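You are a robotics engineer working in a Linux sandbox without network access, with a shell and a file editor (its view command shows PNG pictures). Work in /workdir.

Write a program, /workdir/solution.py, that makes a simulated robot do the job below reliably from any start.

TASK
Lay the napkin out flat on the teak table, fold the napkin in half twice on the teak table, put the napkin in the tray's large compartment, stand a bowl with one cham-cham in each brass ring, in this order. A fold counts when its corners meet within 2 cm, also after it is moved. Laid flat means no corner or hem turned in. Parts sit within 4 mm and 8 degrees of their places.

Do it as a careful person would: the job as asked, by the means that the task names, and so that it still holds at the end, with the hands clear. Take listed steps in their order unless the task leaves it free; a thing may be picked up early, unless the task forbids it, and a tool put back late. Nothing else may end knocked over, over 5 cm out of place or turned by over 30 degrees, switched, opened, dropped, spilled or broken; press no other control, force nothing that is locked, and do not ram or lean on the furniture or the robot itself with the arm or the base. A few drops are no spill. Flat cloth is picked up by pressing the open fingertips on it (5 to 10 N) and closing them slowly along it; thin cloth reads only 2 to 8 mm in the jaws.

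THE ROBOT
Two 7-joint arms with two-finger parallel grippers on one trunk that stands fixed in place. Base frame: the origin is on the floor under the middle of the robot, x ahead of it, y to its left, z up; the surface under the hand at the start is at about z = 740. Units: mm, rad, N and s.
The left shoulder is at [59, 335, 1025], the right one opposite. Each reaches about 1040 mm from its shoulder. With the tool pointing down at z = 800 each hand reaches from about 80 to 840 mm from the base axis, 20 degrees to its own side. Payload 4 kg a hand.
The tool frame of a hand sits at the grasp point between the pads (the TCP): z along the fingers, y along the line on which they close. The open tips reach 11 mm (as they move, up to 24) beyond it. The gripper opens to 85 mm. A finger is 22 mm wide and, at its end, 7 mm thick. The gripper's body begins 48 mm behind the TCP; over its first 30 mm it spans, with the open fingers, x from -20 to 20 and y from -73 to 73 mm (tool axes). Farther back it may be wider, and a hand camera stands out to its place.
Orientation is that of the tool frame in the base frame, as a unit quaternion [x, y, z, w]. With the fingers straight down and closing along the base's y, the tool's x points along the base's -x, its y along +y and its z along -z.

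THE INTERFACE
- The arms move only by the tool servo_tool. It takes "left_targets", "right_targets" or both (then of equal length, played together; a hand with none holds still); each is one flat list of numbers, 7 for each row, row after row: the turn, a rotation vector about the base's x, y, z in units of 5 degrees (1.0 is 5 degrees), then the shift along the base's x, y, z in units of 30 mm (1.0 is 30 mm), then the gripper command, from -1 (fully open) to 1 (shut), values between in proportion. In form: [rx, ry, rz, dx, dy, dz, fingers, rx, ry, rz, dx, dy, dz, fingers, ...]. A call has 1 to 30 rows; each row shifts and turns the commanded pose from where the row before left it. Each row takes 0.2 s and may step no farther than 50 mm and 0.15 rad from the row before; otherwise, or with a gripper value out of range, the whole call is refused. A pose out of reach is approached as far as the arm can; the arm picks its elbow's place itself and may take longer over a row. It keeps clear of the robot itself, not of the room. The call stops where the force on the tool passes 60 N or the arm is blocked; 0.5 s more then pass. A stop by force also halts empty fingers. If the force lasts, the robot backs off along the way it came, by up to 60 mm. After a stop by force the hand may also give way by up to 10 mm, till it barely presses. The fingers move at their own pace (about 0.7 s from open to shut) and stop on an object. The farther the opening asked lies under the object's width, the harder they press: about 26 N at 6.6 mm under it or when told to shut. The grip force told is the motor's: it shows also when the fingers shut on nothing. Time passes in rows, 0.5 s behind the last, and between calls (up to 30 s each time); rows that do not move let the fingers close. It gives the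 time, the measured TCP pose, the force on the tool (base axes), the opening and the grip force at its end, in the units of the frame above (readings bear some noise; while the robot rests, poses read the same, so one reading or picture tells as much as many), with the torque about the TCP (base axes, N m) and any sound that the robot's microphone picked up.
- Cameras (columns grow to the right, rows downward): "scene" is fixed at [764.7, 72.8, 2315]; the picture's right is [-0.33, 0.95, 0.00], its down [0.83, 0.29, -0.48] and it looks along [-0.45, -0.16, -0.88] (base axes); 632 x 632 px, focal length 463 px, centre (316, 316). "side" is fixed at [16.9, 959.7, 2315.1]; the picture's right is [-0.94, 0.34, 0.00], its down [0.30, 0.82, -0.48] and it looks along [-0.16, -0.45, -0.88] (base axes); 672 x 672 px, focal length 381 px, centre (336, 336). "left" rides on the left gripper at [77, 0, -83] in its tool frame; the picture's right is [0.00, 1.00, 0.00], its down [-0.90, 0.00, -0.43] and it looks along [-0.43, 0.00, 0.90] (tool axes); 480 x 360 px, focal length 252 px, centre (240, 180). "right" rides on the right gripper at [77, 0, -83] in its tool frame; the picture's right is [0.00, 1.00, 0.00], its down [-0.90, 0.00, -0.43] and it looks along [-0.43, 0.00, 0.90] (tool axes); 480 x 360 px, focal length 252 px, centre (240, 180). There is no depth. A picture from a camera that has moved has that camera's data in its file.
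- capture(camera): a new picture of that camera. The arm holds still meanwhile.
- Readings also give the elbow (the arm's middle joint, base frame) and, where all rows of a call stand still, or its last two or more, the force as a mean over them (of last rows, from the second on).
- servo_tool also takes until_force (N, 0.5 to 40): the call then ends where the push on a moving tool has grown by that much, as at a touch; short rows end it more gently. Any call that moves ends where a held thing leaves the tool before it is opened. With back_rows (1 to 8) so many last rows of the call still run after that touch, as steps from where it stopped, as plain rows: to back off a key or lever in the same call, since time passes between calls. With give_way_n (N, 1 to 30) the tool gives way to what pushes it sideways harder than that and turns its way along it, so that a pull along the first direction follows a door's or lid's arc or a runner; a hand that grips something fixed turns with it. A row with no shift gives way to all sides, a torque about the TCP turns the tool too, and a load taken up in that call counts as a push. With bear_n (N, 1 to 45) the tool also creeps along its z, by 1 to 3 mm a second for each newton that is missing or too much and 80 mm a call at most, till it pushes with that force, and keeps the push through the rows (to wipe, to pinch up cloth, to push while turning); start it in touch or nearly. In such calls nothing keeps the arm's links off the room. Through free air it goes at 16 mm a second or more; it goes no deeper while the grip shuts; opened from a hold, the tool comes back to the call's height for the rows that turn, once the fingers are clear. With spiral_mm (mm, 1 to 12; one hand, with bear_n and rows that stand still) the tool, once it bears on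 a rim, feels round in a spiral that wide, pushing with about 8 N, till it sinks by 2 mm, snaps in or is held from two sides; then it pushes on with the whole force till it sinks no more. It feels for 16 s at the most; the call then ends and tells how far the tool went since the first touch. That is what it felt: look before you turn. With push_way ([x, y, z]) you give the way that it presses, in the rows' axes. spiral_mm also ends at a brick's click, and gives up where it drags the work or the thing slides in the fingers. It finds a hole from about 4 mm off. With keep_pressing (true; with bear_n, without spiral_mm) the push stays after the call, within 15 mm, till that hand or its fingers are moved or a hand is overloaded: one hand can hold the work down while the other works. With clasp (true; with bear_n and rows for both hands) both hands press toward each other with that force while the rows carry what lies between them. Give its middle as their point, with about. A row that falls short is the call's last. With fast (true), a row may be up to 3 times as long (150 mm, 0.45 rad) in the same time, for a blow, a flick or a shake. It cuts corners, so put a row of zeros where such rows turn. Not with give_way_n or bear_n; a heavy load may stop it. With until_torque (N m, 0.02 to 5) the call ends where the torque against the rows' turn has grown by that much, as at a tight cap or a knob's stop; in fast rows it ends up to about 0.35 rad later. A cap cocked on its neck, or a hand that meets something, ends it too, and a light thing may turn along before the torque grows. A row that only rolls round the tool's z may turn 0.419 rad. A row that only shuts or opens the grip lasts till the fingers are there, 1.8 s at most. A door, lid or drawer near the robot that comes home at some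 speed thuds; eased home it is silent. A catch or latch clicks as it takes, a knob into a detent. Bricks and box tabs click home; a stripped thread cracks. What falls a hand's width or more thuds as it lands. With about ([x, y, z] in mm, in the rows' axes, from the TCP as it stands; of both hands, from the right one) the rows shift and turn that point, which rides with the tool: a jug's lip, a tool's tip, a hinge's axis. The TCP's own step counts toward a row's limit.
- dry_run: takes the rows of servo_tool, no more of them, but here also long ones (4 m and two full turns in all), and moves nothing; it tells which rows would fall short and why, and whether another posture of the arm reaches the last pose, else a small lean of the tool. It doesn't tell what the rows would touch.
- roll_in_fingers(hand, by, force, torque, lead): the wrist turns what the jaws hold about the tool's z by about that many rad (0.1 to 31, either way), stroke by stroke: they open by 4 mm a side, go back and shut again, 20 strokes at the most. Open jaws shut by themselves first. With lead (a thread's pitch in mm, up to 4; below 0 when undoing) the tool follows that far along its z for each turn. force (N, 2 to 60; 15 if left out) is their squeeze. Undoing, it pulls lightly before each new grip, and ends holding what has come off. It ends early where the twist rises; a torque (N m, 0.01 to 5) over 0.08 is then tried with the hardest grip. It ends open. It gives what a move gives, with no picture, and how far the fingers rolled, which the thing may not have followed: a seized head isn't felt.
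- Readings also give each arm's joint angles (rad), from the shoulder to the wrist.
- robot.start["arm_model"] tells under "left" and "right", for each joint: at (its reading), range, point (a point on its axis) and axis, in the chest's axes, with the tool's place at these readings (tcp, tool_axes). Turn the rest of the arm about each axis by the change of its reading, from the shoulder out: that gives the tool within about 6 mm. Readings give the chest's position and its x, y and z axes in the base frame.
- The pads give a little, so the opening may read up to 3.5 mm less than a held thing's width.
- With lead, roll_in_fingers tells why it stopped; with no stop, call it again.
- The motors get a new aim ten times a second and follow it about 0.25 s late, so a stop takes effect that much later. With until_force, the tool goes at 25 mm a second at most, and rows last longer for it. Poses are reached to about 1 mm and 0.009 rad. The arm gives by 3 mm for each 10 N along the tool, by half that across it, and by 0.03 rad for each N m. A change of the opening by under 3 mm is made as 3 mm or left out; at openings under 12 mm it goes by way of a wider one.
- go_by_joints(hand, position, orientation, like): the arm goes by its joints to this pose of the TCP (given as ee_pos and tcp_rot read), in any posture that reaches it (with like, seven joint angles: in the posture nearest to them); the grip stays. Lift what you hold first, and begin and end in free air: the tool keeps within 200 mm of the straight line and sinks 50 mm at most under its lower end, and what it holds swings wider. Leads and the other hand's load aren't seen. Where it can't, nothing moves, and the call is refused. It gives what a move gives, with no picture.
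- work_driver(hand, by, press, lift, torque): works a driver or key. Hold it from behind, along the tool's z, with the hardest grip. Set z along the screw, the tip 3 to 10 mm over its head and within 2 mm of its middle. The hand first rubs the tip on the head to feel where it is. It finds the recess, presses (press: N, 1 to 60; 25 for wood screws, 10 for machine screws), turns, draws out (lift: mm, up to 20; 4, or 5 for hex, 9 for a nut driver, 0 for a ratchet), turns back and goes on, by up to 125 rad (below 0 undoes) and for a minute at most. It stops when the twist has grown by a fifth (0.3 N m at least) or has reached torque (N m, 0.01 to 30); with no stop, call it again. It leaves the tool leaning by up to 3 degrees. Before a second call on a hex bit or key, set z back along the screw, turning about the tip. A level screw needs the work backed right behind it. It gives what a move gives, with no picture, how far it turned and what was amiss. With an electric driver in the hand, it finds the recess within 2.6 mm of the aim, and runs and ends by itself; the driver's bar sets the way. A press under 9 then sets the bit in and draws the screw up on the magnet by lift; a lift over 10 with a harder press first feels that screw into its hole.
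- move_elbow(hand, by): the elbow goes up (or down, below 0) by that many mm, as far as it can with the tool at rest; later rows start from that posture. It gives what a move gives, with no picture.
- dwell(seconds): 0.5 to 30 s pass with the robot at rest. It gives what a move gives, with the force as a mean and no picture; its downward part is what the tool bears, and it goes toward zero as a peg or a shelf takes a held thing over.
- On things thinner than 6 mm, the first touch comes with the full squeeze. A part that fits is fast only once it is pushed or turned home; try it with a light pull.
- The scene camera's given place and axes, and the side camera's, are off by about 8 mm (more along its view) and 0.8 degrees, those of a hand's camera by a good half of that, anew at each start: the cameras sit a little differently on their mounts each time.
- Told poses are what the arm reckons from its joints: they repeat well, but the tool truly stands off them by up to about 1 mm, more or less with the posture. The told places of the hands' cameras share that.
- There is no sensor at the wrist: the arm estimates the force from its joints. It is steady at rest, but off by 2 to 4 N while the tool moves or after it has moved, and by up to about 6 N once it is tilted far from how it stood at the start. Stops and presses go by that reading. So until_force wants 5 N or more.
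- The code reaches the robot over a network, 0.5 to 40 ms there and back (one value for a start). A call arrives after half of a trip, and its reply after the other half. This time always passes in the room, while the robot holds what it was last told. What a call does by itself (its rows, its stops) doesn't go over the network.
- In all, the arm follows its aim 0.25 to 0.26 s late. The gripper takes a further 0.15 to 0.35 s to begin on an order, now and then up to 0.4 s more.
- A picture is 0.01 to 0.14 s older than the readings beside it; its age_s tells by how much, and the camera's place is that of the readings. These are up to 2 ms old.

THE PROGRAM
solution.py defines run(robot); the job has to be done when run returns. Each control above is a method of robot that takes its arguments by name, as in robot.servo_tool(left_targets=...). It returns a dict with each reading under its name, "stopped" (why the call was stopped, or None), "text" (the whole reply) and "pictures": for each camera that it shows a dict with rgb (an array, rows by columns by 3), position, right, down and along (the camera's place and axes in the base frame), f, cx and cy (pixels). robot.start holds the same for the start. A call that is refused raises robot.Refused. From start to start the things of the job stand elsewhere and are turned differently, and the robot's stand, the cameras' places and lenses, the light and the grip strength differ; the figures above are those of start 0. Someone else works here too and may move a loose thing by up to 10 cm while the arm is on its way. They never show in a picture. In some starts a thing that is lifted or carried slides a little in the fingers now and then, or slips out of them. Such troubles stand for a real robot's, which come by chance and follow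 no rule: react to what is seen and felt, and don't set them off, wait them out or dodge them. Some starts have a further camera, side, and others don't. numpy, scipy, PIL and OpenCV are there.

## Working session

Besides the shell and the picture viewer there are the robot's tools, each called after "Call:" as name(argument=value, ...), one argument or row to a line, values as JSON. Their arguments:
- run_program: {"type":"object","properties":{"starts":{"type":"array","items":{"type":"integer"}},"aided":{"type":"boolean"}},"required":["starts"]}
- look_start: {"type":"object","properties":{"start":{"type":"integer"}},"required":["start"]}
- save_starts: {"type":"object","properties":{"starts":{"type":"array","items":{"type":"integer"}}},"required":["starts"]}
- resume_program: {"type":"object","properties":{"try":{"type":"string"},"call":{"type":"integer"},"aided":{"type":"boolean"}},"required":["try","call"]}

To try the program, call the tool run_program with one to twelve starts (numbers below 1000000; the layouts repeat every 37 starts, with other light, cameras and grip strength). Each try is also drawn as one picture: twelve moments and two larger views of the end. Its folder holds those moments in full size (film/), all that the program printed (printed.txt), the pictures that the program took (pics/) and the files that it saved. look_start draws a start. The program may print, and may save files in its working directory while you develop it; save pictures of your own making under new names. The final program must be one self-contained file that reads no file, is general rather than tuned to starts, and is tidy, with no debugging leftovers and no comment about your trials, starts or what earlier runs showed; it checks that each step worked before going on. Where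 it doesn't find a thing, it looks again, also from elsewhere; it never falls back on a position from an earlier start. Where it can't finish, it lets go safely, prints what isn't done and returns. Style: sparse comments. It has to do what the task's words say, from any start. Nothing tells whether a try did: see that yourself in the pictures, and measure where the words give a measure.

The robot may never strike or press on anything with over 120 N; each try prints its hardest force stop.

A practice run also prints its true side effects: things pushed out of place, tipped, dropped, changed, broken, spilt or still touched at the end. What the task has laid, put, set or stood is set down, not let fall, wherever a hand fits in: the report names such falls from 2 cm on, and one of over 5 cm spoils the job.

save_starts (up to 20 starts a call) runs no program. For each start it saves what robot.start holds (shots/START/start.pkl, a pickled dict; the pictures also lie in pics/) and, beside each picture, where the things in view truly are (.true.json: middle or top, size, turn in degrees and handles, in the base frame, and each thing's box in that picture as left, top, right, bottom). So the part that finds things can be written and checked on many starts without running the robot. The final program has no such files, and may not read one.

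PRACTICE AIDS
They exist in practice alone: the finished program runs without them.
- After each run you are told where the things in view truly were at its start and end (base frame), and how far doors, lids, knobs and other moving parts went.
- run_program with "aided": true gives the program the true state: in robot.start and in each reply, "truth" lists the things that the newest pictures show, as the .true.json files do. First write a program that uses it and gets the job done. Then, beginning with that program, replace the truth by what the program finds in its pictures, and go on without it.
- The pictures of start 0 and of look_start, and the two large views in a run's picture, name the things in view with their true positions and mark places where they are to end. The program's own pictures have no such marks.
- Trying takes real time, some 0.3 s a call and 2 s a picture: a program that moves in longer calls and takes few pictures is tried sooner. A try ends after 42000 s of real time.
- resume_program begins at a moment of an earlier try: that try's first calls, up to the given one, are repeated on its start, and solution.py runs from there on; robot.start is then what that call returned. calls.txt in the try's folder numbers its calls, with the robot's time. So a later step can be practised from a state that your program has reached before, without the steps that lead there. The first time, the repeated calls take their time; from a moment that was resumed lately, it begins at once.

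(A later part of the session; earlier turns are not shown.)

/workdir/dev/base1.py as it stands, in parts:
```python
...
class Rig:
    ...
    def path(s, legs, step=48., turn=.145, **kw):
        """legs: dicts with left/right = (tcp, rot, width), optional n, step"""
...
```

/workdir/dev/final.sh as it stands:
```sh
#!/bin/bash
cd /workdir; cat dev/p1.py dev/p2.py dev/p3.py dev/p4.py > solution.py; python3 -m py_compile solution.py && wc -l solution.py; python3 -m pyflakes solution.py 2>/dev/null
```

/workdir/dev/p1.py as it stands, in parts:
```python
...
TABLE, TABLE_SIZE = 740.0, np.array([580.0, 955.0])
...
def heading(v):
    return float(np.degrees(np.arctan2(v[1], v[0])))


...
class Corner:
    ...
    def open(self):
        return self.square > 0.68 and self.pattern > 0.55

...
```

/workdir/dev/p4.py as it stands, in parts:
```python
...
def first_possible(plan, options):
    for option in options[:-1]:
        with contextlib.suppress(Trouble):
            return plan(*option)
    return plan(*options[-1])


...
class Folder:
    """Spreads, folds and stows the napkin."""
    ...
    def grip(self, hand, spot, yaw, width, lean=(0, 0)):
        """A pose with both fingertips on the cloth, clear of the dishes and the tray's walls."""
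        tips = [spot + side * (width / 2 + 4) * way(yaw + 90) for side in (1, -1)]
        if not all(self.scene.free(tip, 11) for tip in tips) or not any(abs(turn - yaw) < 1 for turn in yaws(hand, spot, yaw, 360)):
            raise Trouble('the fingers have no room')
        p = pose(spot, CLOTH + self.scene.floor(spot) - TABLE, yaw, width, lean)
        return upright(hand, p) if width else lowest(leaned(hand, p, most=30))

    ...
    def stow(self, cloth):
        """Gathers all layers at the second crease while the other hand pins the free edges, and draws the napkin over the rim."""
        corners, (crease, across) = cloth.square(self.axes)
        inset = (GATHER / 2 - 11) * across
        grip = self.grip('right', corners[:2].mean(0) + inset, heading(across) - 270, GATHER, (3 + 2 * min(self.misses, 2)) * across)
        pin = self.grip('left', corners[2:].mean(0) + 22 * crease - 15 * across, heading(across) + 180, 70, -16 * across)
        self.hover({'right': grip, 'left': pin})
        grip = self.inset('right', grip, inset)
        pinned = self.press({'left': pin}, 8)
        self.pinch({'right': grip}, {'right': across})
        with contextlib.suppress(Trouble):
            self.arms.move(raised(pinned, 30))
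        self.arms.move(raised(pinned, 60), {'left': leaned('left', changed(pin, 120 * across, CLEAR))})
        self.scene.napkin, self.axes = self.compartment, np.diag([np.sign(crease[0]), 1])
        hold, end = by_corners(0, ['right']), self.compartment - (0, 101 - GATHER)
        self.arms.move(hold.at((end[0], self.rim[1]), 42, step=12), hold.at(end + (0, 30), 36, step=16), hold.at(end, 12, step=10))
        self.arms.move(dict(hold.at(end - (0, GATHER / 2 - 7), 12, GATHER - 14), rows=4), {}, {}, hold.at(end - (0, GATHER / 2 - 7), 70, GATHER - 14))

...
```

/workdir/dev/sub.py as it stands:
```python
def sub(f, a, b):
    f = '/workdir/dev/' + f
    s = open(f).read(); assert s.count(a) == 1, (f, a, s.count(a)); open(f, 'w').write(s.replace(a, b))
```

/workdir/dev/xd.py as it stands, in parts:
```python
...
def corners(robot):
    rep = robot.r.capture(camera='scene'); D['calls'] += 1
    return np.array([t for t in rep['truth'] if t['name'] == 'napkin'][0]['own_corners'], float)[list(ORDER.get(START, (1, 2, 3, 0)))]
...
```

```bash
cd /workdir; cat dev/p1.py
```

```text
"""Lay out and fold the napkin, put it in the tray, and serve two bowls of cham-cham."""
import contextlib
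import itertools

import cv2
import numpy as np
from scipy import ndimage
from scipy.optimize import minimize
from scipy.spatial.transform import Rotation

TABLE, TABLE_SIZE = 740.0, np.array([580.0, 955.0])
NAPKIN, FIRST_STRIPE = 310.0, 31.0
TRAY_FLOOR, TRAY_RIM, TRAY_SIZE = TABLE + 4, TABLE + 18, (310.0, 210.0)
RING_TOP, RING_INNER, RING_OUTER = TABLE + 8, 36.0, 41.0
BOWL_RADIUS, BOWL_HEIGHT = 37.5, 28.0
PLATE_RADIUS, PLATE_RIM, PLATE_FLOOR = 70.0, TABLE + 16, TABLE + 5
SWEET_LENGTH, SWEET_WIDTH, SWEET_HEIGHT = 46.0, 24.0, 20.0

HANDS = ('left', 'right')
SIDE = {'left': 1, 'right': -1}
OTHER = {'left': 'right', 'right': 'left'}
SHOULDER = {hand: np.array([59.0, 335.0 * side, 1025.0]) for hand, side in SIDE.items()}
CAMERA_AT = np.array([77.0, 0.0, -83.0])
CAMERA_AXES = np.array([[0, 1, 0], [-0.9027, 0, -0.4302], [-0.4302, 0, 0.9027]])
UPPER_ARM, FOREARM, WRIST = 420.8, 314.4, 309.5
DOWN = Rotation.from_quat([0, 1, 0, 0])
OPEN = 85.0
CLEAR, CARRY = TABLE + 100, 38.0
CLOTH, LANE = TABLE + 1.4, 355.0
FINGER, PINCH, PRESS = 22.0, 46.0, 7.5
HANGING, HALF_HANGING, PLEAT, GATHER = 256.0, 136.0, 76.0, 62.0
TRIES = 4


class Trouble(Exception):
    """A step did not work out."""


def norm(v):
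    return float(np.linalg.norm(v))


def unit(v):
    return np.asarray(v, float) / (norm(v) + 1e-9)


def heading(v):
    return float(np.degrees(np.arctan2(v[1], v[0])))


def way(degrees):
    return np.array([np.cos(np.radians(degrees)), np.sin(np.radians(degrees))])


def wrapped(degrees):
    return (degrees + 180) % 360 - 180


def left_of(v):
    return np.array([-v[1], v[0]])


# ---------------------------------------------------------------- pictures

def mount_offset(picture):
    """Shift (mm) and roll (rad) of a hand camera on its mount, from the edges of the open pads."""
    edges = [((11, 44, 6), (11, 44, -23.5), (0, 1, 0), 2), ((11, 49.2, -2), (11, 49.2, -23.5), (0, -1, 0), 2),
             ((11, 45, -25.5), (11, 48.2, -25.5), (0, 0, 1), 2), ((11, 43, 8.7), (11, 44, 8.7), (0, 0, 1), 0),
             ((-11, 42.5, 4), (-11, 42.5, -20), (-1, 0, 0), 0), ((7, 42.5, 11.8), (-6, 42.5, 11.8), (0, 0, 1), 0)]
    pairs, channels = [], []
    for (start, end, brighter, channel), side in itertools.product(edges, (1, -1)):
        line = np.linspace(start, end, 8)
        pairs.append(np.stack([line + 0.5 * np.array(brighter), line - 0.5 * np.array(brighter)]) * (1, side, 1))
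        channels += [channel] * 8
    points = (np.concatenate(pairs, 1) - CAMERA_AT) @ CAMERA_AXES.T
    root = np.sqrt(picture['rgb'].astype(np.float32))

    def contrast(image, guesses, enough):
        seen = points - guesses[:, None, None, :3]
        u, v = np.moveaxis(seen[..., :2] / seen[..., 2:] * picture['f'], -1, 0)
        roll = guesses[:, 3, None, None] / 200
        where = [picture['cy'] - 0.5 + v + roll * u, picture['cx'] - 0.5 + u - roll * v, np.broadcast_to(channels, u.shape)]
        level = ndimage.map_coordinates(image, where, order=1)
        return np.tanh((level[:, 0] - level[:, 1]) / enough).mean(1)

    grid = np.mgrid[-11:12, -11:12, -18:19:2, 0:1].reshape(4, -1).T.astype(float)
    likely = -0.004 * ((grid[:, :3] / (3, 3, 6)) ** 2).sum(1)
    best = grid[np.argmax(contrast(cv2.GaussianBlur(root, (0, 0), 1.5), grid, 0.5) + likely)]
    fine = cv2.GaussianBlur(root, (0, 0), 0.8)
    best = minimize(lambda guess: -contrast(fine, guess[None], 20)[0], best, method='Nelder-Mead',
                    options={'initial_simplex': np.vstack([best, best + np.eye(4)]), 'xatol': 0.03, 'fatol': 5e-5}).x
    return best[:3] - (0, 0, 1), best[3] / 200


class Shot:
    """A picture from a hand camera, with the mount's offset taken out."""

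    def __init__(self, picture, offset, past_fingers=False):
        axes = np.array([picture['right'], picture['down'], picture['along']], float)
        self.rgb = picture['rgb'].astype(np.float32)
        self.centre = np.array(picture['position']) + offset[0] @ axes
        self.axes = Rotation.from_rotvec([0, 0, offset[1]]).as_matrix() @ axes
        self.f, self.cx, self.cy = picture['f'], picture['cx'], picture['cy']
        self.past_fingers = past_fingers

    def sample(self, points):
        """The colours at these points, and which of them are in view and clear of the open fingers."""
        seen = (points - self.centre) @ self.axes.T
        u, v = np.moveaxis(seen[..., :2] / np.maximum(seen[..., 2:], 1) * self.f, -1, 0)
        inside = (abs(u) < self.cx - 2) & (abs(v) < self.cy - 2)
        clear = (v < 25 + 0.5 * np.maximum(abs(u) - 135, 0)) | ((abs(u) < 64) & (v < 130)) | self.past_fingers
        colours = cv2.remap(self.rgb, (u + self.cx - 0.5).astype(np.float32), (v + self.cy - 0.5).astype(np.float32),
                            cv2.INTER_CUBIC)
        return np.maximum(colours, 0), inside & clear


class Plan:
    """The level z seen from straight above, put together from shots. Rows run along x, columns along y."""

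    def __init__(self, shots, z, centre, half, scale):
        size = np.broadcast_to(2 * np.asarray(half) / scale, 2).astype(int)
        self.shots, self.scale, self.origin = shots, scale, np.asarray(centre[:2], float) - half
        self.xy = self.origin + scale * np.moveaxis(np.mgrid[:size[0], :size[1]], 0, -1)
        points = np.dstack([self.xy, np.full(size, z)])
        self.rgb, best = np.zeros((*size, 3), np.float32), np.zeros(size)
        for shot in shots:
            colours, clear = shot.sample(points)
            shared = clear & (best > 0)
            pale = shared & np.all([rgb.min(-1) > 0.5 * rgb.max(-1) + 10 for rgb in (colours, self.rgb)], 0)
            shared = pale if pale.sum() * scale ** 2 > 6000 else shared
            if shared.sum() > 500:
                colours *= np.median((self.rgb[shared] + 4) / (colours[shared] + 4), 0)
            steepness = clear * (shot.centre[2] - z) / np.linalg.norm(points - shot.centre, axis=-1)
            self.rgb[steepness > best] = colours[steepness > best]
            best = np.maximum(best, steepness)
        self.seen = best > 0
        level = np.log(self.blur(self.rgb, 1.0) + 4)
        self.red, self.yellow, self.light = level[..., 0] - level[..., 1], level[..., 1] - level[..., 2], level[..., 1]
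        self.woody = np.minimum(self.red, self.yellow)
        self.teal = self.seen & (self.red < -0.3)
        self.cream = np.clip((self.yellow - self.red) / 0.2, 0, 1.2) * (self.red < 0.36) * ~self.teal
        self.brass = self.seen * np.clip((self.yellow - np.maximum(self.red, 0) - 0.1) / 0.3, 0, 1)

    def blur(self, image, mm):
        return cv2.GaussianBlur(image.astype(np.float32), (0, 0), mm / self.scale)

    def disc(self, mm):
        width = 2 * max(1, round(mm / self.scale)) + 1
        return cv2.getStructuringElement(cv2.MORPH_ELLIPSE, (width, width))

    def shape(self, mask, operation, mm):
        return cv2.morphologyEx(mask.astype(np.uint8), operation, self.disc(mm)) > 0

    def within(self, centre, radius):
        return np.linalg.norm(self.xy - centre, axis=-1) < radius

    def at(self, image, points):
        index = (np.asarray(points) - self.origin) / self.scale
        return ndimage.map_coordinates(image.astype(np.float32), np.moveaxis(index, -1, 0), order=1)

    def peaks(self, score, least, apart):
        found, score = [], score.copy()
        while score.max() > least:
            index = np.unravel_index(np.argmax(score), score.shape)
            found.append(self.xy[index])
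            score[self.within(self.xy[index], apart)] = least
        return found

    def ovals(self, length, width, headings=(0,), fill=None):
        """For each heading and centre, how well an oval with these half axes runs along edges and encloses the fill."""
        root = self.blur(np.sqrt(self.rgb), max(0.8, 0.7 * self.scale))
        gx, gy = (np.gradient(root, axis=axis) for axis in (0, 1))
        gain = self.shape(self.seen, cv2.MORPH_ERODE, 3 * self.scale) / ((gx ** 2 + gy ** 2).sum(-1) + 0.25)
        edges = ((gx + 1j * gy) ** 2).sum(-1) * gain
        reach = int(length / self.scale) + 6
        grid = self.scale * np.moveaxis(np.mgrid[-reach:reach + 1, -reach:reach + 1], 0, -1)
        scores = []
        for along in map(way, headings):
            level = np.linalg.norm(grid @ np.array([along / length, left_of(along) / width]).T, axis=-1)
            normal = np.gradient(level, axis=0) + 1j * np.gradient(level, axis=1) + 1e-9
            outside = (level - 1) / abs(normal)
            band = np.exp(-0.5 * outside ** 2)
            turn = band * (normal / abs(normal)) ** 2 / band.sum()
            scores.append(correlate(edges.real, turn.real) + correlate(edges.imag, turn.imag))
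            if fill is not None:
                inner, outer = outside < 0, (outside > 0) & (outside < 5)
                scores[-1] += correlate(fill, inner / inner.sum() - outer / outer.sum())
        return np.array(scores)

    def stripe(self, point, across):
        """The middle of the napkin's stripe that runs past a point, or the point itself where none shows."""
        offsets = np.arange(-28, 28, 0.25)
        band = point + offsets[:, None, None] * across + np.outer(np.arange(-9, 10), left_of(across))
        profile = np.median(self.at(self.red - self.yellow, band), 1)
        profile = (ndimage.gaussian_filter1d(profile, 10) - ndimage.gaussian_filter1d(profile, 32)) * (abs(offsets) < 20)
        return point + offsets[np.argmax(profile)] * across * (profile.max() > 0.015)

    def edge(self, point, inward, within=16):
        """Where the wood gives way to the napkin on a line through a point."""
        offsets = np.arange(-within - 8, within + 8, 0.25)
        band = point + offsets[:, None, None] * inward + np.outer(np.arange(-7, 8), left_of(inward))
        pale = self.light / 2 - self.red / 2 - self.yellow
        rise = ndimage.gaussian_filter1d(np.median(self.at(pale, band), 1), 5, order=1)
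        rise *= (abs(offsets) < within) & ndimage.binary_erosion(self.at(self.seen, band).min(1) > 0.99, iterations=16)
        return point + offsets[np.argmax(rise)] * inward * (rise.max() > 0.004)

    def share(self, mask, radius):
        """For each centre, the share of a disc that the mask covers."""
        return correlate(mask & self.seen, self.disc(radius) / self.disc(radius).sum())


def correlate(image, kernel):
    return cv2.filter2D(image.astype(np.float32), -1, kernel, borderType=cv2.BORDER_CONSTANT)


def largest(mask, weight=None):
    labels, count = ndimage.label(mask)
    if not count:
        return mask
    return labels == 1 + np.argmax(ndimage.sum(mask if weight is None else weight, labels, range(1, count + 1)))


def find_table(plan):
    """Lower and upper corner of the teak top: the box of its size that holds the most light wood."""
    wood = plan.seen & (plan.woody > 0.2)
    if wood.sum() * plan.scale ** 2 < 40000:
        return None
    wood &= plan.light > np.percentile(plan.light[wood], 70) - 0.65
    wood &= plan.woody > 0.5 * np.median(plan.woody[wood])
    score = ndimage.uniform_filter(wood - 0.3 * plan.seen, np.round(TABLE_SIZE / plan.scale).astype(int), mode='constant')
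    return plan.xy[score > score.max() - 0.001].mean(0) + np.outer((-0.5, 0.5), TABLE_SIZE)


def find_tray(plan, allowed):
    """Lower and upper corner of the tray's rim. Its floor may be white with glare, so the walls have to do."""
    walls = plan.shape(plan.seen & allowed & (plan.red < -0.25), cv2.MORPH_OPEN, 1.5)
    tray = walls & largest(plan.shape(walls, cv2.MORPH_DILATE, 9))
    if not tray.any():
        return None
    centre, sides, _ = cv2.minAreaRect(plan.xy[tray].astype(np.float32))
    return centre + np.outer((-0.5, 0.5), TRAY_SIZE) if abs(np.sort(sides)[::-1] - TRAY_SIZE).max() < 18 else None


def find_rings(plan):
    reach = int((RING_OUTER + 6) / plan.scale)
    radius = plan.scale * np.hypot(*np.mgrid[-reach:reach + 1, -reach:reach + 1])
    ring = (radius > RING_INNER) & (radius < RING_OUTER)
    around = (abs(radius - RING_INNER + 3) < 2) | (abs(radius - RING_OUTER - 3) < 2)
    score = correlate(plan.blur(plan.brass, 0.8), ring / ring.sum() - around / around.sum())
    return plan.peaks(score, 0.25, 2 * RING_OUTER)


def find_dishes(plan, radius, allowed=True):
    """Centres of round grey or white dishes, the clearest first. An empty ring in glare is none."""
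    grey = plan.share((plan.red < 0.3) & ~plan.teal & (plan.light > 3), radius - 4)
    around = plan.share(plan.brass > 0.5, 45) - 0.44 * plan.share(plan.brass > 0.5, 30)
    wood, sweet = plan.share(plan.red > 0.3, radius + 25), plan.share(plan.cream > 0.5, 18)
    return [centre for centre in plan.peaks(plan.ovals(radius, radius)[0] * (grey > 0.4) * allowed, 0.4, 1.7 * radius)
            if plan.at(grey, [centre]) > 0.6 and plan.at((around < 0.1) | (wood > 0.3) | (sweet > 0.3), [centre])]


def find_sweets(plan, allowed=True):
    """Centre and heading of each cham-cham, the clearest first."""
    headings = np.arange(0, 180, 6)
    scores = plan.ovals(SWEET_LENGTH / 2, SWEET_WIDTH / 2, headings, plan.cream)
    best = scores.max(0) * (plan.share(plan.cream > 0.4, 8) > 0.7) * allowed
    return [(centre, headings[np.argmax([plan.at(score, [centre])[0] for score in scores])])
            for centre in plan.peaks(best, 0.85, SWEET_WIDTH - 2)]


class Corner:
    """A tip of the napkin's outline: its place, the ways its two edges leave it, and how like a true corner it is."""

    def __init__(self, index, place, ahead, back):
        self.index, self.place, self.ahead, self.back = index, place, ahead, back
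        self.inward = unit(left_of(ahead) - left_of(back))
        self.angle = float(np.degrees(np.arccos(np.clip(ahead @ back, -1, 1))))
        self.square = self.pattern = 0.0

    @property
    def open(self):
        return self.square > 0.68 and self.pattern > 0.55

    @property
    def clean(self):
        return self.square > 0.7 and self.pattern > 0.64

    @property
    def likeness(self):
        return self.square + max(self.pattern, 0)


class Cloth:
    """The napkin as it lies in a plan."""

    def __init__(self, plan, allowed):
        self.plan = plan
        pale = plan.seen & allowed & (plan.red > -0.2) & (plan.light > 2.6)
        pink = plan.red - plan.yellow
        stripes = pale & (pink > 0.03) & (plan.woody < 0.35)
        weight = pale & (plan.red > -0.05) & (pink > -0.3)
        pink = np.maximum(pink - plan.blur(pink * weight, 9) / (plan.blur(weight, 9) + 1e-3), 0) * weight
        stripes &= plan.blur(pink, 1.3) > 0.09
        core = plan.shape(pale & (plan.woody < 0.3), cv2.MORPH_OPEN, 4)
        core = largest(core, stripes & plan.shape(core, cv2.MORPH_OPEN, 14))
        if (core & stripes).sum() * plan.scale ** 2 < 300:
            raise Trouble('the napkin is not in view')
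        around = plan.shape(stripes & core, cv2.MORPH_DILATE, 5)
        white = np.median(plan.woody[around])
        self.mask = self.grow(around & (plan.woody < white + 0.07) & (plan.red > white - 0.1), ~pale, white)
        self.pink = plan.blur(np.minimum(pink, 0.14) * self.mask, 1.5)
        self.area = self.mask.sum() * plan.scale ** 2
        if self.area < 0.06 * NAPKIN ** 2:
            raise Trouble('the napkin is not in view')
        self.centre = plan.xy[self.mask].mean(0)
        self.whole = not (plan.shape(self.mask, cv2.MORPH_DILATE, 4) & ~np.pad(plan.seen[1:-1, 1:-1], 1)).any()
        self.outline = self.trace()
        self.corners = self.find_corners()

    def grow(self, seeds, barred, white):
        """Floods from the stripes and from plain wood and tray, so that glare beside the cloth is left out."""
        plan = self.plan
        plain = (plan.woody > white + 0.23) | (plan.red < white - 0.2)
        markers = np.where(barred | plan.shape(plain, cv2.MORPH_ERODE, 2), 1, 2 * seeds)
        relief = np.dstack([250 * plan.woody + 60, 70 * np.log(plan.blur(plan.rgb[..., 2], 1) + 4) - 150, 0 * plan.woody])
        flooded = cv2.watershed(np.clip(relief, 0, 255).astype(np.uint8), markers.astype(np.int32))
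        mask = plan.blur(np.select([flooded == 2, flooded < 0], [1, 0.5]), 1.2) > 0.5
        return ndimage.binary_fill_holes(largest(plan.shape(mask, cv2.MORPH_OPEN, 2), seeds))

    def trace(self):
        """The outline, counterclockwise, a point for each millimetre."""
        contour = max(cv2.findContours(self.mask.astype(np.uint8), cv2.RETR_EXTERNAL, cv2.CHAIN_APPROX_NONE)[0], key=len)
        points = self.plan.origin + self.plan.scale * contour[:, 0, ::-1]
        if cv2.contourArea(points.astype(np.float32), oriented=True) < 0:
            points = points[::-1]
        points = ndimage.gaussian_filter1d(points, 1.0, axis=0, mode='wrap')
        run = np.r_[0, np.cumsum(np.linalg.norm(np.diff(points, axis=0), axis=1))]
        return np.column_stack([np.interp(np.arange(0, run[-1]), run, column) for column in points.T])

    def find_corners(self):
        outline = self.outline
        ahead, back = np.roll(outline, -14, 0) - outline, np.roll(outline, 14, 0) - outline
        inner = np.degrees(np.arctan2(back[:, 1], back[:, 0]) - np.arctan2(ahead[:, 1], ahead[:, 0])) % 360
        tips = list(np.flatnonzero((inner < 140) & (inner == ndimage.minimum_filter1d(inner, 25, mode='wrap'))))
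        for farthest in np.argmax(outline @ way(np.arange(45, 360, 90)), 0):
            if all(norm(outline[farthest] - outline[tip]) > 40 for tip in tips):
                tips.append(farthest)
        corners = []
        for index in tips:
            arms = [np.take(outline, index + sign * np.arange(5, 26), 0, mode='wrap') for sign in (1, -1)]
            ways = [unit(arm[10:].mean(0) - arm[:11].mean(0)) for arm in arms]
            normals = np.array([left_of(w) for w in ways])
            place = np.linalg.lstsq(normals, [n @ arm.mean(0) for n, arm in zip(normals, arms)], rcond=None)[0]
            corner = Corner(index, place if norm(place - outline[index]) < 7 else outline[index], *ways)
            self.judge(corner)
            corners.append(corner)
        return corners

    def judge(self, corner):
        """Compares the outline with a right angle, and the stripes with those of a true corner."""
        sides = np.array([way(heading(corner.inward) + turn) for turn in (-45, 45)])
        grid = np.moveaxis(np.mgrid[-13:28:2, -13:28:2], 0, -1)
        cloth, quadrant = self.plan.at(self.mask, corner.place + grid @ sides), (grid > 0).all(-1)
        weight = np.exp(-np.linalg.norm(grid, axis=-1) / 15)
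        corner.square = 1 - (weight * abs(cloth - quadrant)).sum() / (weight * quadrant).sum()
        sides = np.array([way(heading(corner.inward) + turn * np.clip(corner.angle, 76, 104)) for turn in (-0.5, 0.5)])
        grid = np.moveaxis(np.mgrid[4:52:2, 4:52:2], 0, -1)
        seen = (self.plan.at(self.pink, corner.place + grid @ sides) + 1e-6 * grid[..., 0]).ravel()
        corner.pattern = max(np.corrcoef(seen, np.exp(-0.5 * ((grid - stripes) / 4) ** 2).sum(-1).ravel())[0, 1]
                             for stripes in itertools.product(FIRST_STRIPE + np.array([-4, -1, 2, 5]), repeat=2))

    def quadrangle(self):
        """The corners near right, far right, far left and near left, by lines fitted to the sides."""
        box = cv2.boxPoints(cv2.minAreaRect(self.outline.astype(np.float32)))
        if cv2.contourArea(box, oriented=True) < 0:
            box = box[::-1]
        box = np.roll(box, -np.argmax((np.roll(box, -1, 0) - box)[:, 0] / np.linalg.norm(np.roll(box, -1, 0) - box, axis=1)), 0)
        sides = np.roll(box, -1, 0) - box
        gaps = np.array([(self.outline - start) @ left_of(unit(side)) for start, side in zip(box, sides)])
        lines = []
        for k in range(4):
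            points = self.outline[np.argmin(gaps, 0) == k]
            line = cv2.fitLine(points.astype(np.float32), cv2.DIST_HUBER, 0, 0.01, 0.01).ravel()
            lines.append((left_of(line[:2]), left_of(line[:2]) @ line[2:]))
        return np.array([np.linalg.lstsq([lines[k - 1][0], lines[k][0]], [lines[k - 1][1], lines[k][1]], rcond=None)[0]
                         for k in range(4)])

    def measures(self, short, long, spare):
        """Whether the napkin fills a rectangle of this size and stands out by no more than so much."""
        sides = np.sort(cv2.minAreaRect(self.outline.astype(np.float32))[1]) - (short, long)
        return self.whole and sides.min() > -10 and sides.max() < spare and self.area > 0.92 * short * long

    def length(self):
        return 2 * cv2.minEnclosingCircle(self.outline.astype(np.float32))[1]

    def halved(self):
        return self.measures(NAPKIN / 2, NAPKIN + 9, 12)

    def quartered(self):
        return self.measures(NAPKIN / 2, NAPKIN / 2, 30)

    def square(self, roughly):
        """For the twice folded napkin: its corners from its old centre along the second crease and on, and its axes from there."""
        corners = self.quadrangle()
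        corners = corners[np.argmax(corners @ roughly.T @ [(-1, 1, 1, -1), (-1, -1, 1, 1)], 0)]
        crease = unit(corners[1:3].sum(0) - corners[::3].sum(0))
        return corners, np.array([crease, np.sign(np.linalg.det(roughly)) * left_of(crease)])

    def about_top(self, roughly):
        """The outline in those axes from the top layer's free corner, which its crossing stripes give away."""
        corners, axes = self.square(roughly)
        crossings = corners[2] + np.moveaxis(np.mgrid[-66:-12, -72:-12], 0, -1).reshape(-1, 2) @ axes
        guesses = []
        for turn in range(-15, 10, 3):
            ways = np.array([way(turn), way(turn + 90)]) @ axes
            arms = [self.plan.at(self.pink, crossings[:, None] + np.outer(np.arange(-50, 24, 2), w)).mean(1) for w in ways]
            score = arms[0] * arms[1]
            guesses.append((score.max(), *(crossings[np.argmax(score)] + FIRST_STRIPE * ways.sum(0))))
        return (self.outline - max(guesses)[1:]) @ axes.T

    def shortfall(self, roughly):
        """How far the layers below stand out beyond the top layer's free corner."""
        outline = self.about_top(roughly)
        return np.array([np.max(outline[abs(outline[:, 1 - k]) < 28, k], initial=0) for k in (0, 1)])

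    def tips(self):
        return [min(self.corners, key=lambda tip: norm(tip.place - corner)) for corner in self.quadrangle()]

    def shear(self):
        """How much longer the diagonal from the near right corner is than the other."""
        places = [tip.place for tip in self.tips()]
        return norm(places[0] - places[2]) - norm(places[1] - places[3])

    def skew(self):
        corners = self.quadrangle()
        return heading(corners[1:3].sum(0) - corners[::3].sum(0))

    def ears(self, spread=0.93):
        """For each turned-in corner of the spread napkin: the middle of its fold, and the way to where the corner belongs."""
        ears = []
        for corner in self.quadrangle() if self.area > spread * NAPKIN ** 2 else ():
            fold = self.outline[np.argmin(np.linalg.norm(self.outline - corner, axis=1))]
            if 7 < norm(corner - fold) < 60 and not min(self.corners, key=lambda tip: norm(tip.place - corner)).open:
                ears.append((fold, corner - fold))
        return ears

    def lies_flat(self):
        tips = self.tips()
        sides = np.array([norm(tips[k].place - tips[k - 1].place) for k in range(4)])
        return (self.whole and self.area > 0.98 * NAPKIN ** 2 and abs(sides - NAPKIN - 1).max() < 15
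                and abs(self.shear()) < 26 and all(tip.open for tip in tips))
```

```bash
cd /workdir; cat dev/p2.py; sed -n 268,298p dev/p4.py
```

```text
# ---------------------------------------------------------------- arms

def pose(xy, z, yaw, width, lean=(0, 0)):
    """Place of the fingertips, turn about the vertical, lean of the fingers toward x and y (degrees), and opening."""
    return np.array([xy[0], xy[1], z, yaw, lean[0], lean[1], width], float)


def changed(p, shift=(0, 0), z=None, width=None):
    return pose(p[:2] + shift, p[2] if z is None else z, p[3], p[6] if width is None else width, p[4:6])


def tool_frame(p):
    turn = Rotation.from_rotvec(np.radians([p[5], -p[4], 0])) * Rotation.from_euler('z', p[3], degrees=True) * DOWN
    beyond = np.sqrt(57 ** 2 - (p[6] / 2 - 6.3) ** 2) - 32.7
    return p[:3] - beyond * turn.apply([0, 0, 1]), turn


def posture(hand, p):
    """Joint angles for a pose with the elbow up, or None where the pose is out of easy reach."""
    tcp, turn = tool_frame(p)
    fingers = turn.apply([0, 0, 1])
    wrist = tcp - WRIST * fingers - SHOULDER[hand]
    span = norm(wrist)
    if not 265 < span < 716:
        return None
    upper = np.arccos(wrist[2] / span) - np.arccos((UPPER_ARM ** 2 + span ** 2 - FOREARM ** 2) / (2 * UPPER_ARM * span))
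    elbow = np.arccos((span ** 2 - UPPER_ARM ** 2 - FOREARM ** 2) / (2 * UPPER_ARM * FOREARM))
    bend = np.arccos(np.clip(np.append(np.sin(upper + elbow) * unit(wrist[:2]), np.cos(upper + elbow)) @ fingers, -1, 1))
    if bend > np.radians(107):
        return None
    swing, roll = SIDE[hand] * np.radians([heading(wrist), p[3] - heading(wrist)])
    return np.array([-swing, upper, 0, elbow, 0, bend, np.pi - roll])


def reaches(hand, p):
    return posture(hand, p) is not None


def leaned(hand, p, along=None, most=66):
    """The pose with the least extra lean that brings it into reach."""
    along = unit(p[:2] - SHOULDER[hand][:2]) if along is None else along
    for lean in sorted(range(-most, most + 1, 2), key=abs):
        tried = pose(p, p[2], p[3], p[6], p[4:6] + lean * along)
        if reaches(hand, tried):
            return tried
    raise Trouble(f'a place is out of the {hand} hand\'s reach')


def yaws(hand, xy, yaw, period):
    """All turns of that kind that the wrist can take at this place."""
    outward = heading(np.asarray(xy[:2]) - SHOULDER[hand][:2])
    return [turn for turn in yaw % period + np.arange(-720, 720, period) if 12 < SIDE[hand] * (turn - outward) < 348]


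def nearest(values, to):
    return min(values, key=lambda value: norm(value - to))


def view(hand, at, distance, yaw):
    """An open hand whose camera has this point in the clear part of its picture, as steeply as the arm allows."""
    outward = unit(at[:2] - SHOULDER[hand][:2])
    for lean in sorted(range(-30, 67, 3), key=abs):
        p = pose((0, 0), 0, yaw, OPEN, lean * outward - 10 * way(yaw))
        tcp, turn = tool_frame(p)
        p[:3] = at - turn.apply(CAMERA_AT + distance * np.array([-0.174, 0, 0.985])) - tcp
        if reaches(hand, p):
            return p
    raise Trouble(f'the {hand} camera cannot get a place into view')


def aside(hand):
    return leaned(hand, pose((300, 620 * SIDE[hand]), 1030, 100 * SIDE[hand], OPEN))


def foremost(p):
    """How far ahead the hand's camera, fingers or wrist come."""
    tcp, turn = tool_frame(p)
    return tcp[0] + max(turn.apply([CAMERA_AT, (0, 45, 0), (0, -45, 0), (0, 0, -150), (0, 0, -WRIST)])[:, 0] + (32, 20, 20, 55, 55))


def gap_between(first, second):
    """Room between two upright hands, each taken as discs for its wrist, camera and knuckles."""
    radii = np.array([54, 42, 25, 25])
    discs = [p[:2] + np.array([(0, 0), -77 * way(p[3]), 38 * way(p[3] + 90), 38 * way(p[3] - 90)]) for p in (first, second)]
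    return (np.linalg.norm(discs[0][:, None] - discs[1], axis=-1) - radii - radii[:, None]).min()


class Arms:
    """Both arms, moved through poses. A leg maps hands to poses; it may also give a step (mm) and a least count of rows."""

    def __init__(self, robot):
        self.robot, self.reading = robot, dict(robot.start)
        self.offsets = {hand: mount_offset(robot.start['pictures'][hand]) for hand in HANDS}
        self.pose = {hand: self.measured(hand, OPEN) for hand in HANDS}
        self.drift, self.wall = {}, np.inf

    def measured(self, hand, width):
        turn, tcp = Rotation.from_quat(self.reading[hand + '_tcp_rot']), np.array(self.reading[hand + '_ee_pos'])
        fingers = turn.apply([0, 0, 1])
        p = pose((0, 0), 0, 0, width, np.degrees(np.arccos(np.clip(-fingers[2], -1, 1))) * unit(fingers[:2]))
        origin, unturned = tool_frame(p)
        yaw = np.degrees((turn * unturned.inv()).as_rotvec() @ -fingers)
        rough = heading(tcp - WRIST * fingers - SHOULDER[hand])
        rough += SIDE[hand] * (180 - np.degrees(self.reading[hand + '_joint angles'][6]))
        p[:4] = *(tcp - origin), yaw + 360 * round((rough - yaw) / 360)
        return p

    def width(self, hand):
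        return self.reading[hand + '_grip_width']

    def force(self, hand):
        return np.array(self.reading[hand + '_ft_force'])

    def look(self, hand, past_fingers=False):
        return Shot(self.robot.capture(camera=hand)['pictures'][hand], self.offsets[hand], past_fingers)

    def move(self, *legs, rest=0):
        hands = [hand for hand in HANDS if any(hand in leg for leg in legs)]
        path = [{hand: self.pose[hand] for hand in hands}]
        for leg in legs:
            start = path[-1]
            change = {hand: leg.get(hand, start[hand]) - start[hand] for hand in hands}
            shift = max(norm(tool_frame(start[hand] + change[hand])[0] - tool_frame(start[hand])[0]) for hand in hands)
            turn = max(abs(change[hand][3]) + norm(change[hand][4:6]) for hand in hands)
            count = int(np.ceil(max(leg.get('rows', 1), shift / leg.get('step', 43), turn / 8.4)))
            path += [{hand: start[hand] + change[hand] * (k + 1) / count for hand in hands} for k in range(count)]
        if any(foremost(p) > max(self.wall, foremost(path[0][hand])) for poses in path for hand, p in poses.items()):
            raise Trouble('a hand would come too near the wall')
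        path += path[-1:] * rest
        for first in range(0, len(path) - 1, 30):
            self.play(path[first:first + 31])
        self.drift.update({hand: 0.7 * (self.reading[hand + '_ee_pos'] - tool_frame(p)[0]).clip(-5, 5)
                           for hand, p in path[-1].items() if rest and p[2] > CLOTH + 20})

    def play(self, path):
        rows = {}
        for hand in path[0]:
            frames = [tool_frame(poses[hand]) for poses in path]
            frames[0] = frames[0][0] + self.drift.pop(hand, 0), frames[0][1]
            rows[hand + '_targets'] = [
                float(value) for (here, turn), (there, new_turn), poses in zip(frames, frames[1:], path[1:])
                for value in (*(new_turn * turn.inv()).as_rotvec(degrees=True) / 5, *(there - here) / 30,
                              np.clip(1 - 2 * poses[hand][6] / OPEN, -1, 1))]
        self.follow(path[-1], self.robot.servo_tool, **rows)

    def follow(self, targets, control, **arguments):
        try:
            self.reading.update(control(**arguments))
        except self.robot.Refused as refusal:
            raise Trouble(f'a move was refused: {refusal}') from None
        short = any(norm(tool_frame(p)[0] - self.reading[hand + '_ee_pos']) > 12 for hand, p in targets.items())
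        if short or self.reading['stopped'] or 'out of reach' in self.reading['text']:
            self.pose.update({hand: self.measured(hand, p[6]) for hand, p in targets.items()})
            raise Trouble(self.reading['stopped'] or 'a hand fell short')
        self.pose.update(targets)

    def route(self, start, targets):
        """Legs along straight lines, leaning where the way leaves easy reach."""
        count = 1 + int(max(norm(p[:3] - start[hand][:3]) for hand, p in targets.items()) / 130)
        return [{hand: leaned(hand, start[hand] + (p - start[hand]) * (k + 1) / count) for hand, p in targets.items()}
                for k in range(count)]

    def travel(self, targets):
        """Takes empty hands over all that is on the table. A hand with no target steps aside."""
        targets = {hand: targets.get(hand, aside(hand)) for hand in HANDS}

        def high(poses):
            return {hand: leaned(hand, changed(p, z=max(p[2], CLEAR))) for hand, p in poses.items()}

        if min(p[2] for p in self.pose.values()) < CLEAR - 1:
            with contextlib.suppress(Trouble):
                self.move(high(self.pose))
            if min(p[2] for p in self.pose.values()) < CLEAR - 40:
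                self.move(high(self.pose))
        above = high(targets)
        try:
            self.move(*self.route(self.pose, above), rest=1)
            astray = [hand for hand in HANDS if abs(self.reading[hand + '_joint angles'][2]) > 1.5]
        except Trouble:
            astray = sorted(HANDS, key=lambda hand: SIDE[hand] * (self.pose[hand][1] - above[hand][1]))
        for hand in astray:
            tcp, turn = tool_frame(above[hand])
            self.drift.pop(hand, None)
            self.follow({hand: above[hand]}, self.robot.go_by_joints, hand=hand, position=tcp.tolist(),
                        orientation=turn.as_quat().tolist(), like=posture(hand, above[hand]).tolist())
        if astray or min(p[2] for p in targets.values()) < CLEAR:
            self.move(targets, rest=2)
        if not max(self.scene.table[0, 0] + 15, 200) < start[0] < self.arms.wall - 120:
            raise Trouble('there is no room to spread the napkin')
        turned = [hold.but(turn=done * turn, splay=done * 14 * bool(turn)) for done in (0.33, 0.67, 1)]
        legs = [hold.at(self.middle + (k + 1) / 3 * (start - self.middle), NAPKIN + 10, step=22) for k, hold in enumerate(turned)]
        return [*legs, {'rows': 3}, *turned[-1].laying(end, ahead, HANGING, brush, 4), *turned[-1].releasing(end, ahead, 20)]

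    def scraping(self, hold, hand):
        """Legs that draw the corner below this hand out over the tray's rim, which catches it where it is turned under."""
        rim = self.scene.tray[1] - (156 + 22 * SIDE[hand], 0)
        turned = [hold.but(turn=-90 * done, splay=14 * done) for done in (0.33, 0.67, 1)]
        swing = [hold.at(self.middle + (k + 1) / 3 * (rim - (0, 115) - self.middle), NAPKIN + 10, step=22) for k, hold in enumerate(turned)]
        stroke = [turned[-1].at(rim + (0, ahead), HANGING - lower, step=20) for ahead, lower in ((-115, -14), (-40, 20), (50, 70), (200, 70))]
        return [*swing, *stroke, *(hold.at(self.middle, NAPKIN + 10, step=22) for hold in (*turned[::-1], hold))]

    def spread(self, grips, turn, near=1, tucked=None):
        """Hangs the napkin up by two tips and lays it out. Turned, it lies with a side hem toward the robot."""
        self.pinch_corners(grips)
        left, right = (self.arms.pose[hand][:2] for hand in HANDS)
        half, self.scene.napkin = np.clip(norm(left - right) / 2 - 6, 72, 93), self.middle
        self.arms.move(by_corners(half).at((0.35 * (left + right)[0] + 0.3 * self.middle[0], self.lane), 150),
                       by_corners(half).at(self.middle, NAPKIN + 20, step=36))
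        hold = self.stretch(half, self.middle, NAPKIN + 20)
        if tucked:
            with contextlib.suppress(Trouble):
                self.arms.move(*self.scraping(hold, tucked))
        ways = [(hold, side, -near * way(side), brush) for side in (turn, -turn) for brush in (170, 130, 90, 60)
                if brush <= {0: 170, -90: 130, 90: 90}[near * side]]
        self.arms.move(*first_possible(self.spreading, ways))

    def open_ear(self, fold, ahead, depth):
        """Strokes a corner open that is turned in on top."""
```

```bash
cd /workdir; cat > dev/t40.py <<'E'
import sys; sys.path.insert(0,'/workdir')
exec(open('dev/p1.py').read()+open('dev/p2.py').read()+open('dev/p3.py').read()+open('dev/p4.py').read())
class S:
    def free(s,*a): return True
    def floor(s,*a): return TABLE
    arms=None
f=Folder(S(),None)
for tab in [(483,-42),(483,108),(483,-242),(533,-242),(583,-92),(633,-92),(683,-92),(683,308),(733,-142),(683,-142)]:
    rim=np.array(tab)+(-100+51,-308+105)
    for sg in (1,-1):
        crease,across=np.array([sg,0.]),np.array([0,1.])
        free=rim+(0,47+157)
        out=[]
        for off,lean,yaw,w in ((22,-16,180,70),(22,0,180,70),(0,-16,180,70),(-22,-16,180,70),(22,-16,180,0),(22,-16,90,70)):
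            try:
                p=f.grip('left',free+off*crease-15*across,90+yaw,w,lean*across); out.append(str(np.round(p[4:6]).astype(int)))
            except Trouble as e: out.append('X')
        print(tab,sg,*out)
E
python3 dev/t40.py; grep -n "def free" -A14 dev/p3.py | head -40
```

```text
(483, -42) 1 [  0 -16] [0 0] [  0 -16] [  0 -16] [  0 -16] [  0 -16]
(483, -42) -1 [  0 -16] [0 0] [  0 -16] [  0 -16] [  0 -16] [  0 -16]
(483, 108) 1 [  0 -16] [0 0] [  0 -16] [  0 -16] [  0 -16] [  0 -16]
(483, 108) -1 [  0 -16] [0 0] [  0 -16] [  0 -16] [  0 -16] [  0 -16]
(483, -242) 1 [  0 -16] [0 0] [  0 -16] [  0 -16] [  0 -16] [  0 -16]
(483, -242) -1 [  0 -16] [0 0] [  0 -16] [  0 -16] [  0 -16] [  0 -16]
(533, -242) 1 [  0 -16] [ 0 -6] [  0 -16] [  0 -16] [  0 -16] [  0 -16]
(533, -242) -1 [  0 -16] [ 0 -2] [  0 -16] [  0 -16] [  0 -16] [  0 -16]
(583, -92) 1 [  0 -16] [0 0] [  0 -16] [  0 -16] [  0 -16] [  0 -16]
(583, -92) -1 [  0 -16] [0 0] [  0 -16] [  0 -16] [  0 -16] [  0 -16]
(633, -92) 1 [  0 -16] [0 0] [  0 -16] [  0 -16] [  0 -16] [  0 -16]
(633, -92) -1 [  0 -16] [0 0] [  0 -16] [  0 -16] [  0 -16] [  0 -16]
(683, -92) 1 [  0 -16] [  0 -10] [  0 -16] [  0 -16] [  0 -16] [  0 -16]
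(683, -92) -1 [  0 -16] [0 0] [  0 -16] [  0 -16] [  0 -16] [  0 -16]
(683, 308) 1 [  0 -16] [0 0] [  0 -16] [  0 -16] [  0 -16] [  0 -16]
(683, 308) -1 [  0 -16] [0 0] [  0 -16] [  0 -16] [  0 -16] [  0 -16]
(733, -142) 1 [  0 -36] [  0 -36] [  0 -26] [  0 -20] [  6 -21] [ 10 -16]
(733, -142) -1 [  0 -20] [  0 -20] [  0 -26] [  0 -36] [  2 -17] [  2 -16]
(683, -142) 1 [  0 -18] [  0 -18] [  0 -16] [  0 -16] [  2 -17] [  2 -16]
(683, -142) -1 [  0 -16] [ 0 -8] [  0 -16] [  0 -18] [  0 -16] [  0 -16]
114:    def free(self, xy, margin):
115-        """Whether a place is this far from the table's edges, the dishes and the tray's walls."""
116-        low, high = self.tray
117-        compartment = np.array([(high[0] - TRAY_SIZE[1], low[1]), high])
118-        return (inside(self.table, xy, margin) and all(norm(xy - centre) > radius + margin for centre, radius in self.dishes())
119-                and (not inside(self.tray, xy, -margin) or inside(compartment, xy, margin + 6)))
120-
121:    def free_spot(self, bowl, hands, near, leftmost=-np.inf):
122-        """The free place nearest to a point where these hands can stand and take this bowl."""
123-        spots = np.mgrid[tuple(slice(low + 65, high - 65, 10) for low, high in self.table.T)].reshape(2, -1).T
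124-        good = ~inside(self.tray, spots, -70) & (spots[:, 1] > leftmost)
125-        others = [dish for dish in self.dishes() if norm(dish[0] - bowl) > 30]
126-        for centre, radius in others + ([] if inside(self.tray, self.napkin) else [(self.napkin, 130)]):
127-            good &= np.linalg.norm(spots - centre, axis=1) > radius + BOWL_RADIUS + 25
128-        for hand in hands:
129-            good &= abs(np.linalg.norm(spots - SHOULDER[hand][:2], axis=1) - 485) < 205
130-        if not good.any():
131-            raise Trouble('there is no free place for a bowl')
132-        return nearest(spots[good], near)
133-
134-
135-def inside(box, xy, margin=0):
```

```bash
cd /workdir; d=$(ls -d tries/*124*1132* runs/*124*1132* */*124*/*1132* 2>/dev/null | head -1); echo $d; cat dev/b.sh; ls | head -30
```

```text
runs/124_start1132
#!/bin/bash
cd /workdir; for d in runs/$1_*; do echo "== ${d##*start} $(grep -c '> spread' $d/log.txt) spreads $(grep -h ORDER $d/log.txt | tr -d ' ' | tr '\n' ' ')"; grep -hE "${2:-RESULT|TROUB|Error}" $d/log.txt | sed 's/^ *//; s/RESULT //; s/STAGE /  /; s/  */ /g; s/\[ /[/g' | cut -c1-140 | head -${3:-12}; done
MUJOCO_LOG.TXT
__pycache__
dev
pics
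runs
shots
sim
solution.py
start0
```

```bash
cd /workdir; grep -nE "TROUB|Trying|> stow" runs/124_start1132/log.txt | head; grep -n "> stow" -A8 runs/124_start1132/log.txt | cut -c1-200 | head -30
```

```text
279:  TROUBLE a hand fell short
280: TROUBLE a hand fell short
446:> stow
447: TROUBLE a place is out of the left hand's reach
457:> stow
458: TROUBLE a place is out of the left hand's reach
468:> stow
469: TROUBLE a place is out of the left hand's reach
446:> stow
447- TROUBLE a place is out of the left hand's reach
448-> put_back
449-> let_go
450-> look_at_napkin
451- #311 servo 612.5 l [658.8 -21.1 980.3] F[-0.1 -1.1 -0.6] w85.1/0.0 r [ 679.4 -349.1  985.2] F[ 1.7  0.2 -1.1] w85.1/0.0  
452- #312 cap_060_left_look_at_napkin.pkl
453- #313 cap_061_right_look_at_napkin.pkl
454-= cloth [ 679.3 -192.5] area 0.268 True flat False rect [160.5 163.2] quad [[581, -248], [734, -291], [777, -136], [625, -94]] [([579, -247], 0.88, 0.59), ([733, -291], 0.9, -0.04), ([777, -135], 
--
457:> stow
458- TROUBLE a place is out of the left hand's reach
459-> put_back
460-> let_go
461-> look_at_napkin
462- #314 servo 614.3 l [658.7 -21.3 980. ] F[-0.2 -1.1 -0.5] w85.1/0.1 r [ 679.4 -349.2  985. ] F[ 1.7  0.2 -1.1] w85.1/0.1  
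463- #315 cap_062_left_look_at_napkin.pkl
464- #316 cap_063_right_look_at_napkin.pkl
465-= cloth [ 679.3 -192.5] area 0.267 True flat False rect [160.4 163.1] quad [[581, -249], [734, -292], [777, -136], [625, -94]] [([580, -247], 0.88, 0.62), ([733, -290], 0.88, -0.07), ([777, -136],
--
468:> stow
469- TROUBLE a place is out of the left hand's reach
470-> put_back
471-> let_go
472-> look_at_napkin
473- #317 servo 616.1 l [657.6 -21.7 980. ] F[-0.3 -0.8 -0.9] w85.1/0.1 r [ 679.4 -349.2  985. ] F[ 1.7  0.2 -1.2] w85.1/0.1  
474- #318 cap_064_left_look_at_napkin.pkl
475- #319 cap_065_right_look_at_napkin.pkl
476-= cloth [ 679.5 -192.6] area 0.267 True flat False rect [160.2 163.1] quad [[581, -248], [734, -292], [778, -136], [626, -95]] [([580, -248], 0.9, 0.55), ([733, -291], 0.92, 0.03), ([777, -136], 0
```

```bash
cd /workdir/dev; cp p4.py p4_124.py; python3 - <<'E'
from sub import sub
sub('p4.py', """        pin = self.grip('left', corners[2:].mean(0) + 22 * crease - 15 * across, heading(across) + 180, 70, -16 * across)
""", """        pin = first_possible(self.grip, [('left', corners[2:].mean(0) + along * crease - 15 * across, heading(across) + 180, width, -16 * across)
                                         for along, width in ((22, 70), (0, 70), (22, 0), (-22, 0))])
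""")
E
cd ..; dev/final.sh
```

```text
1639 solution.py
```

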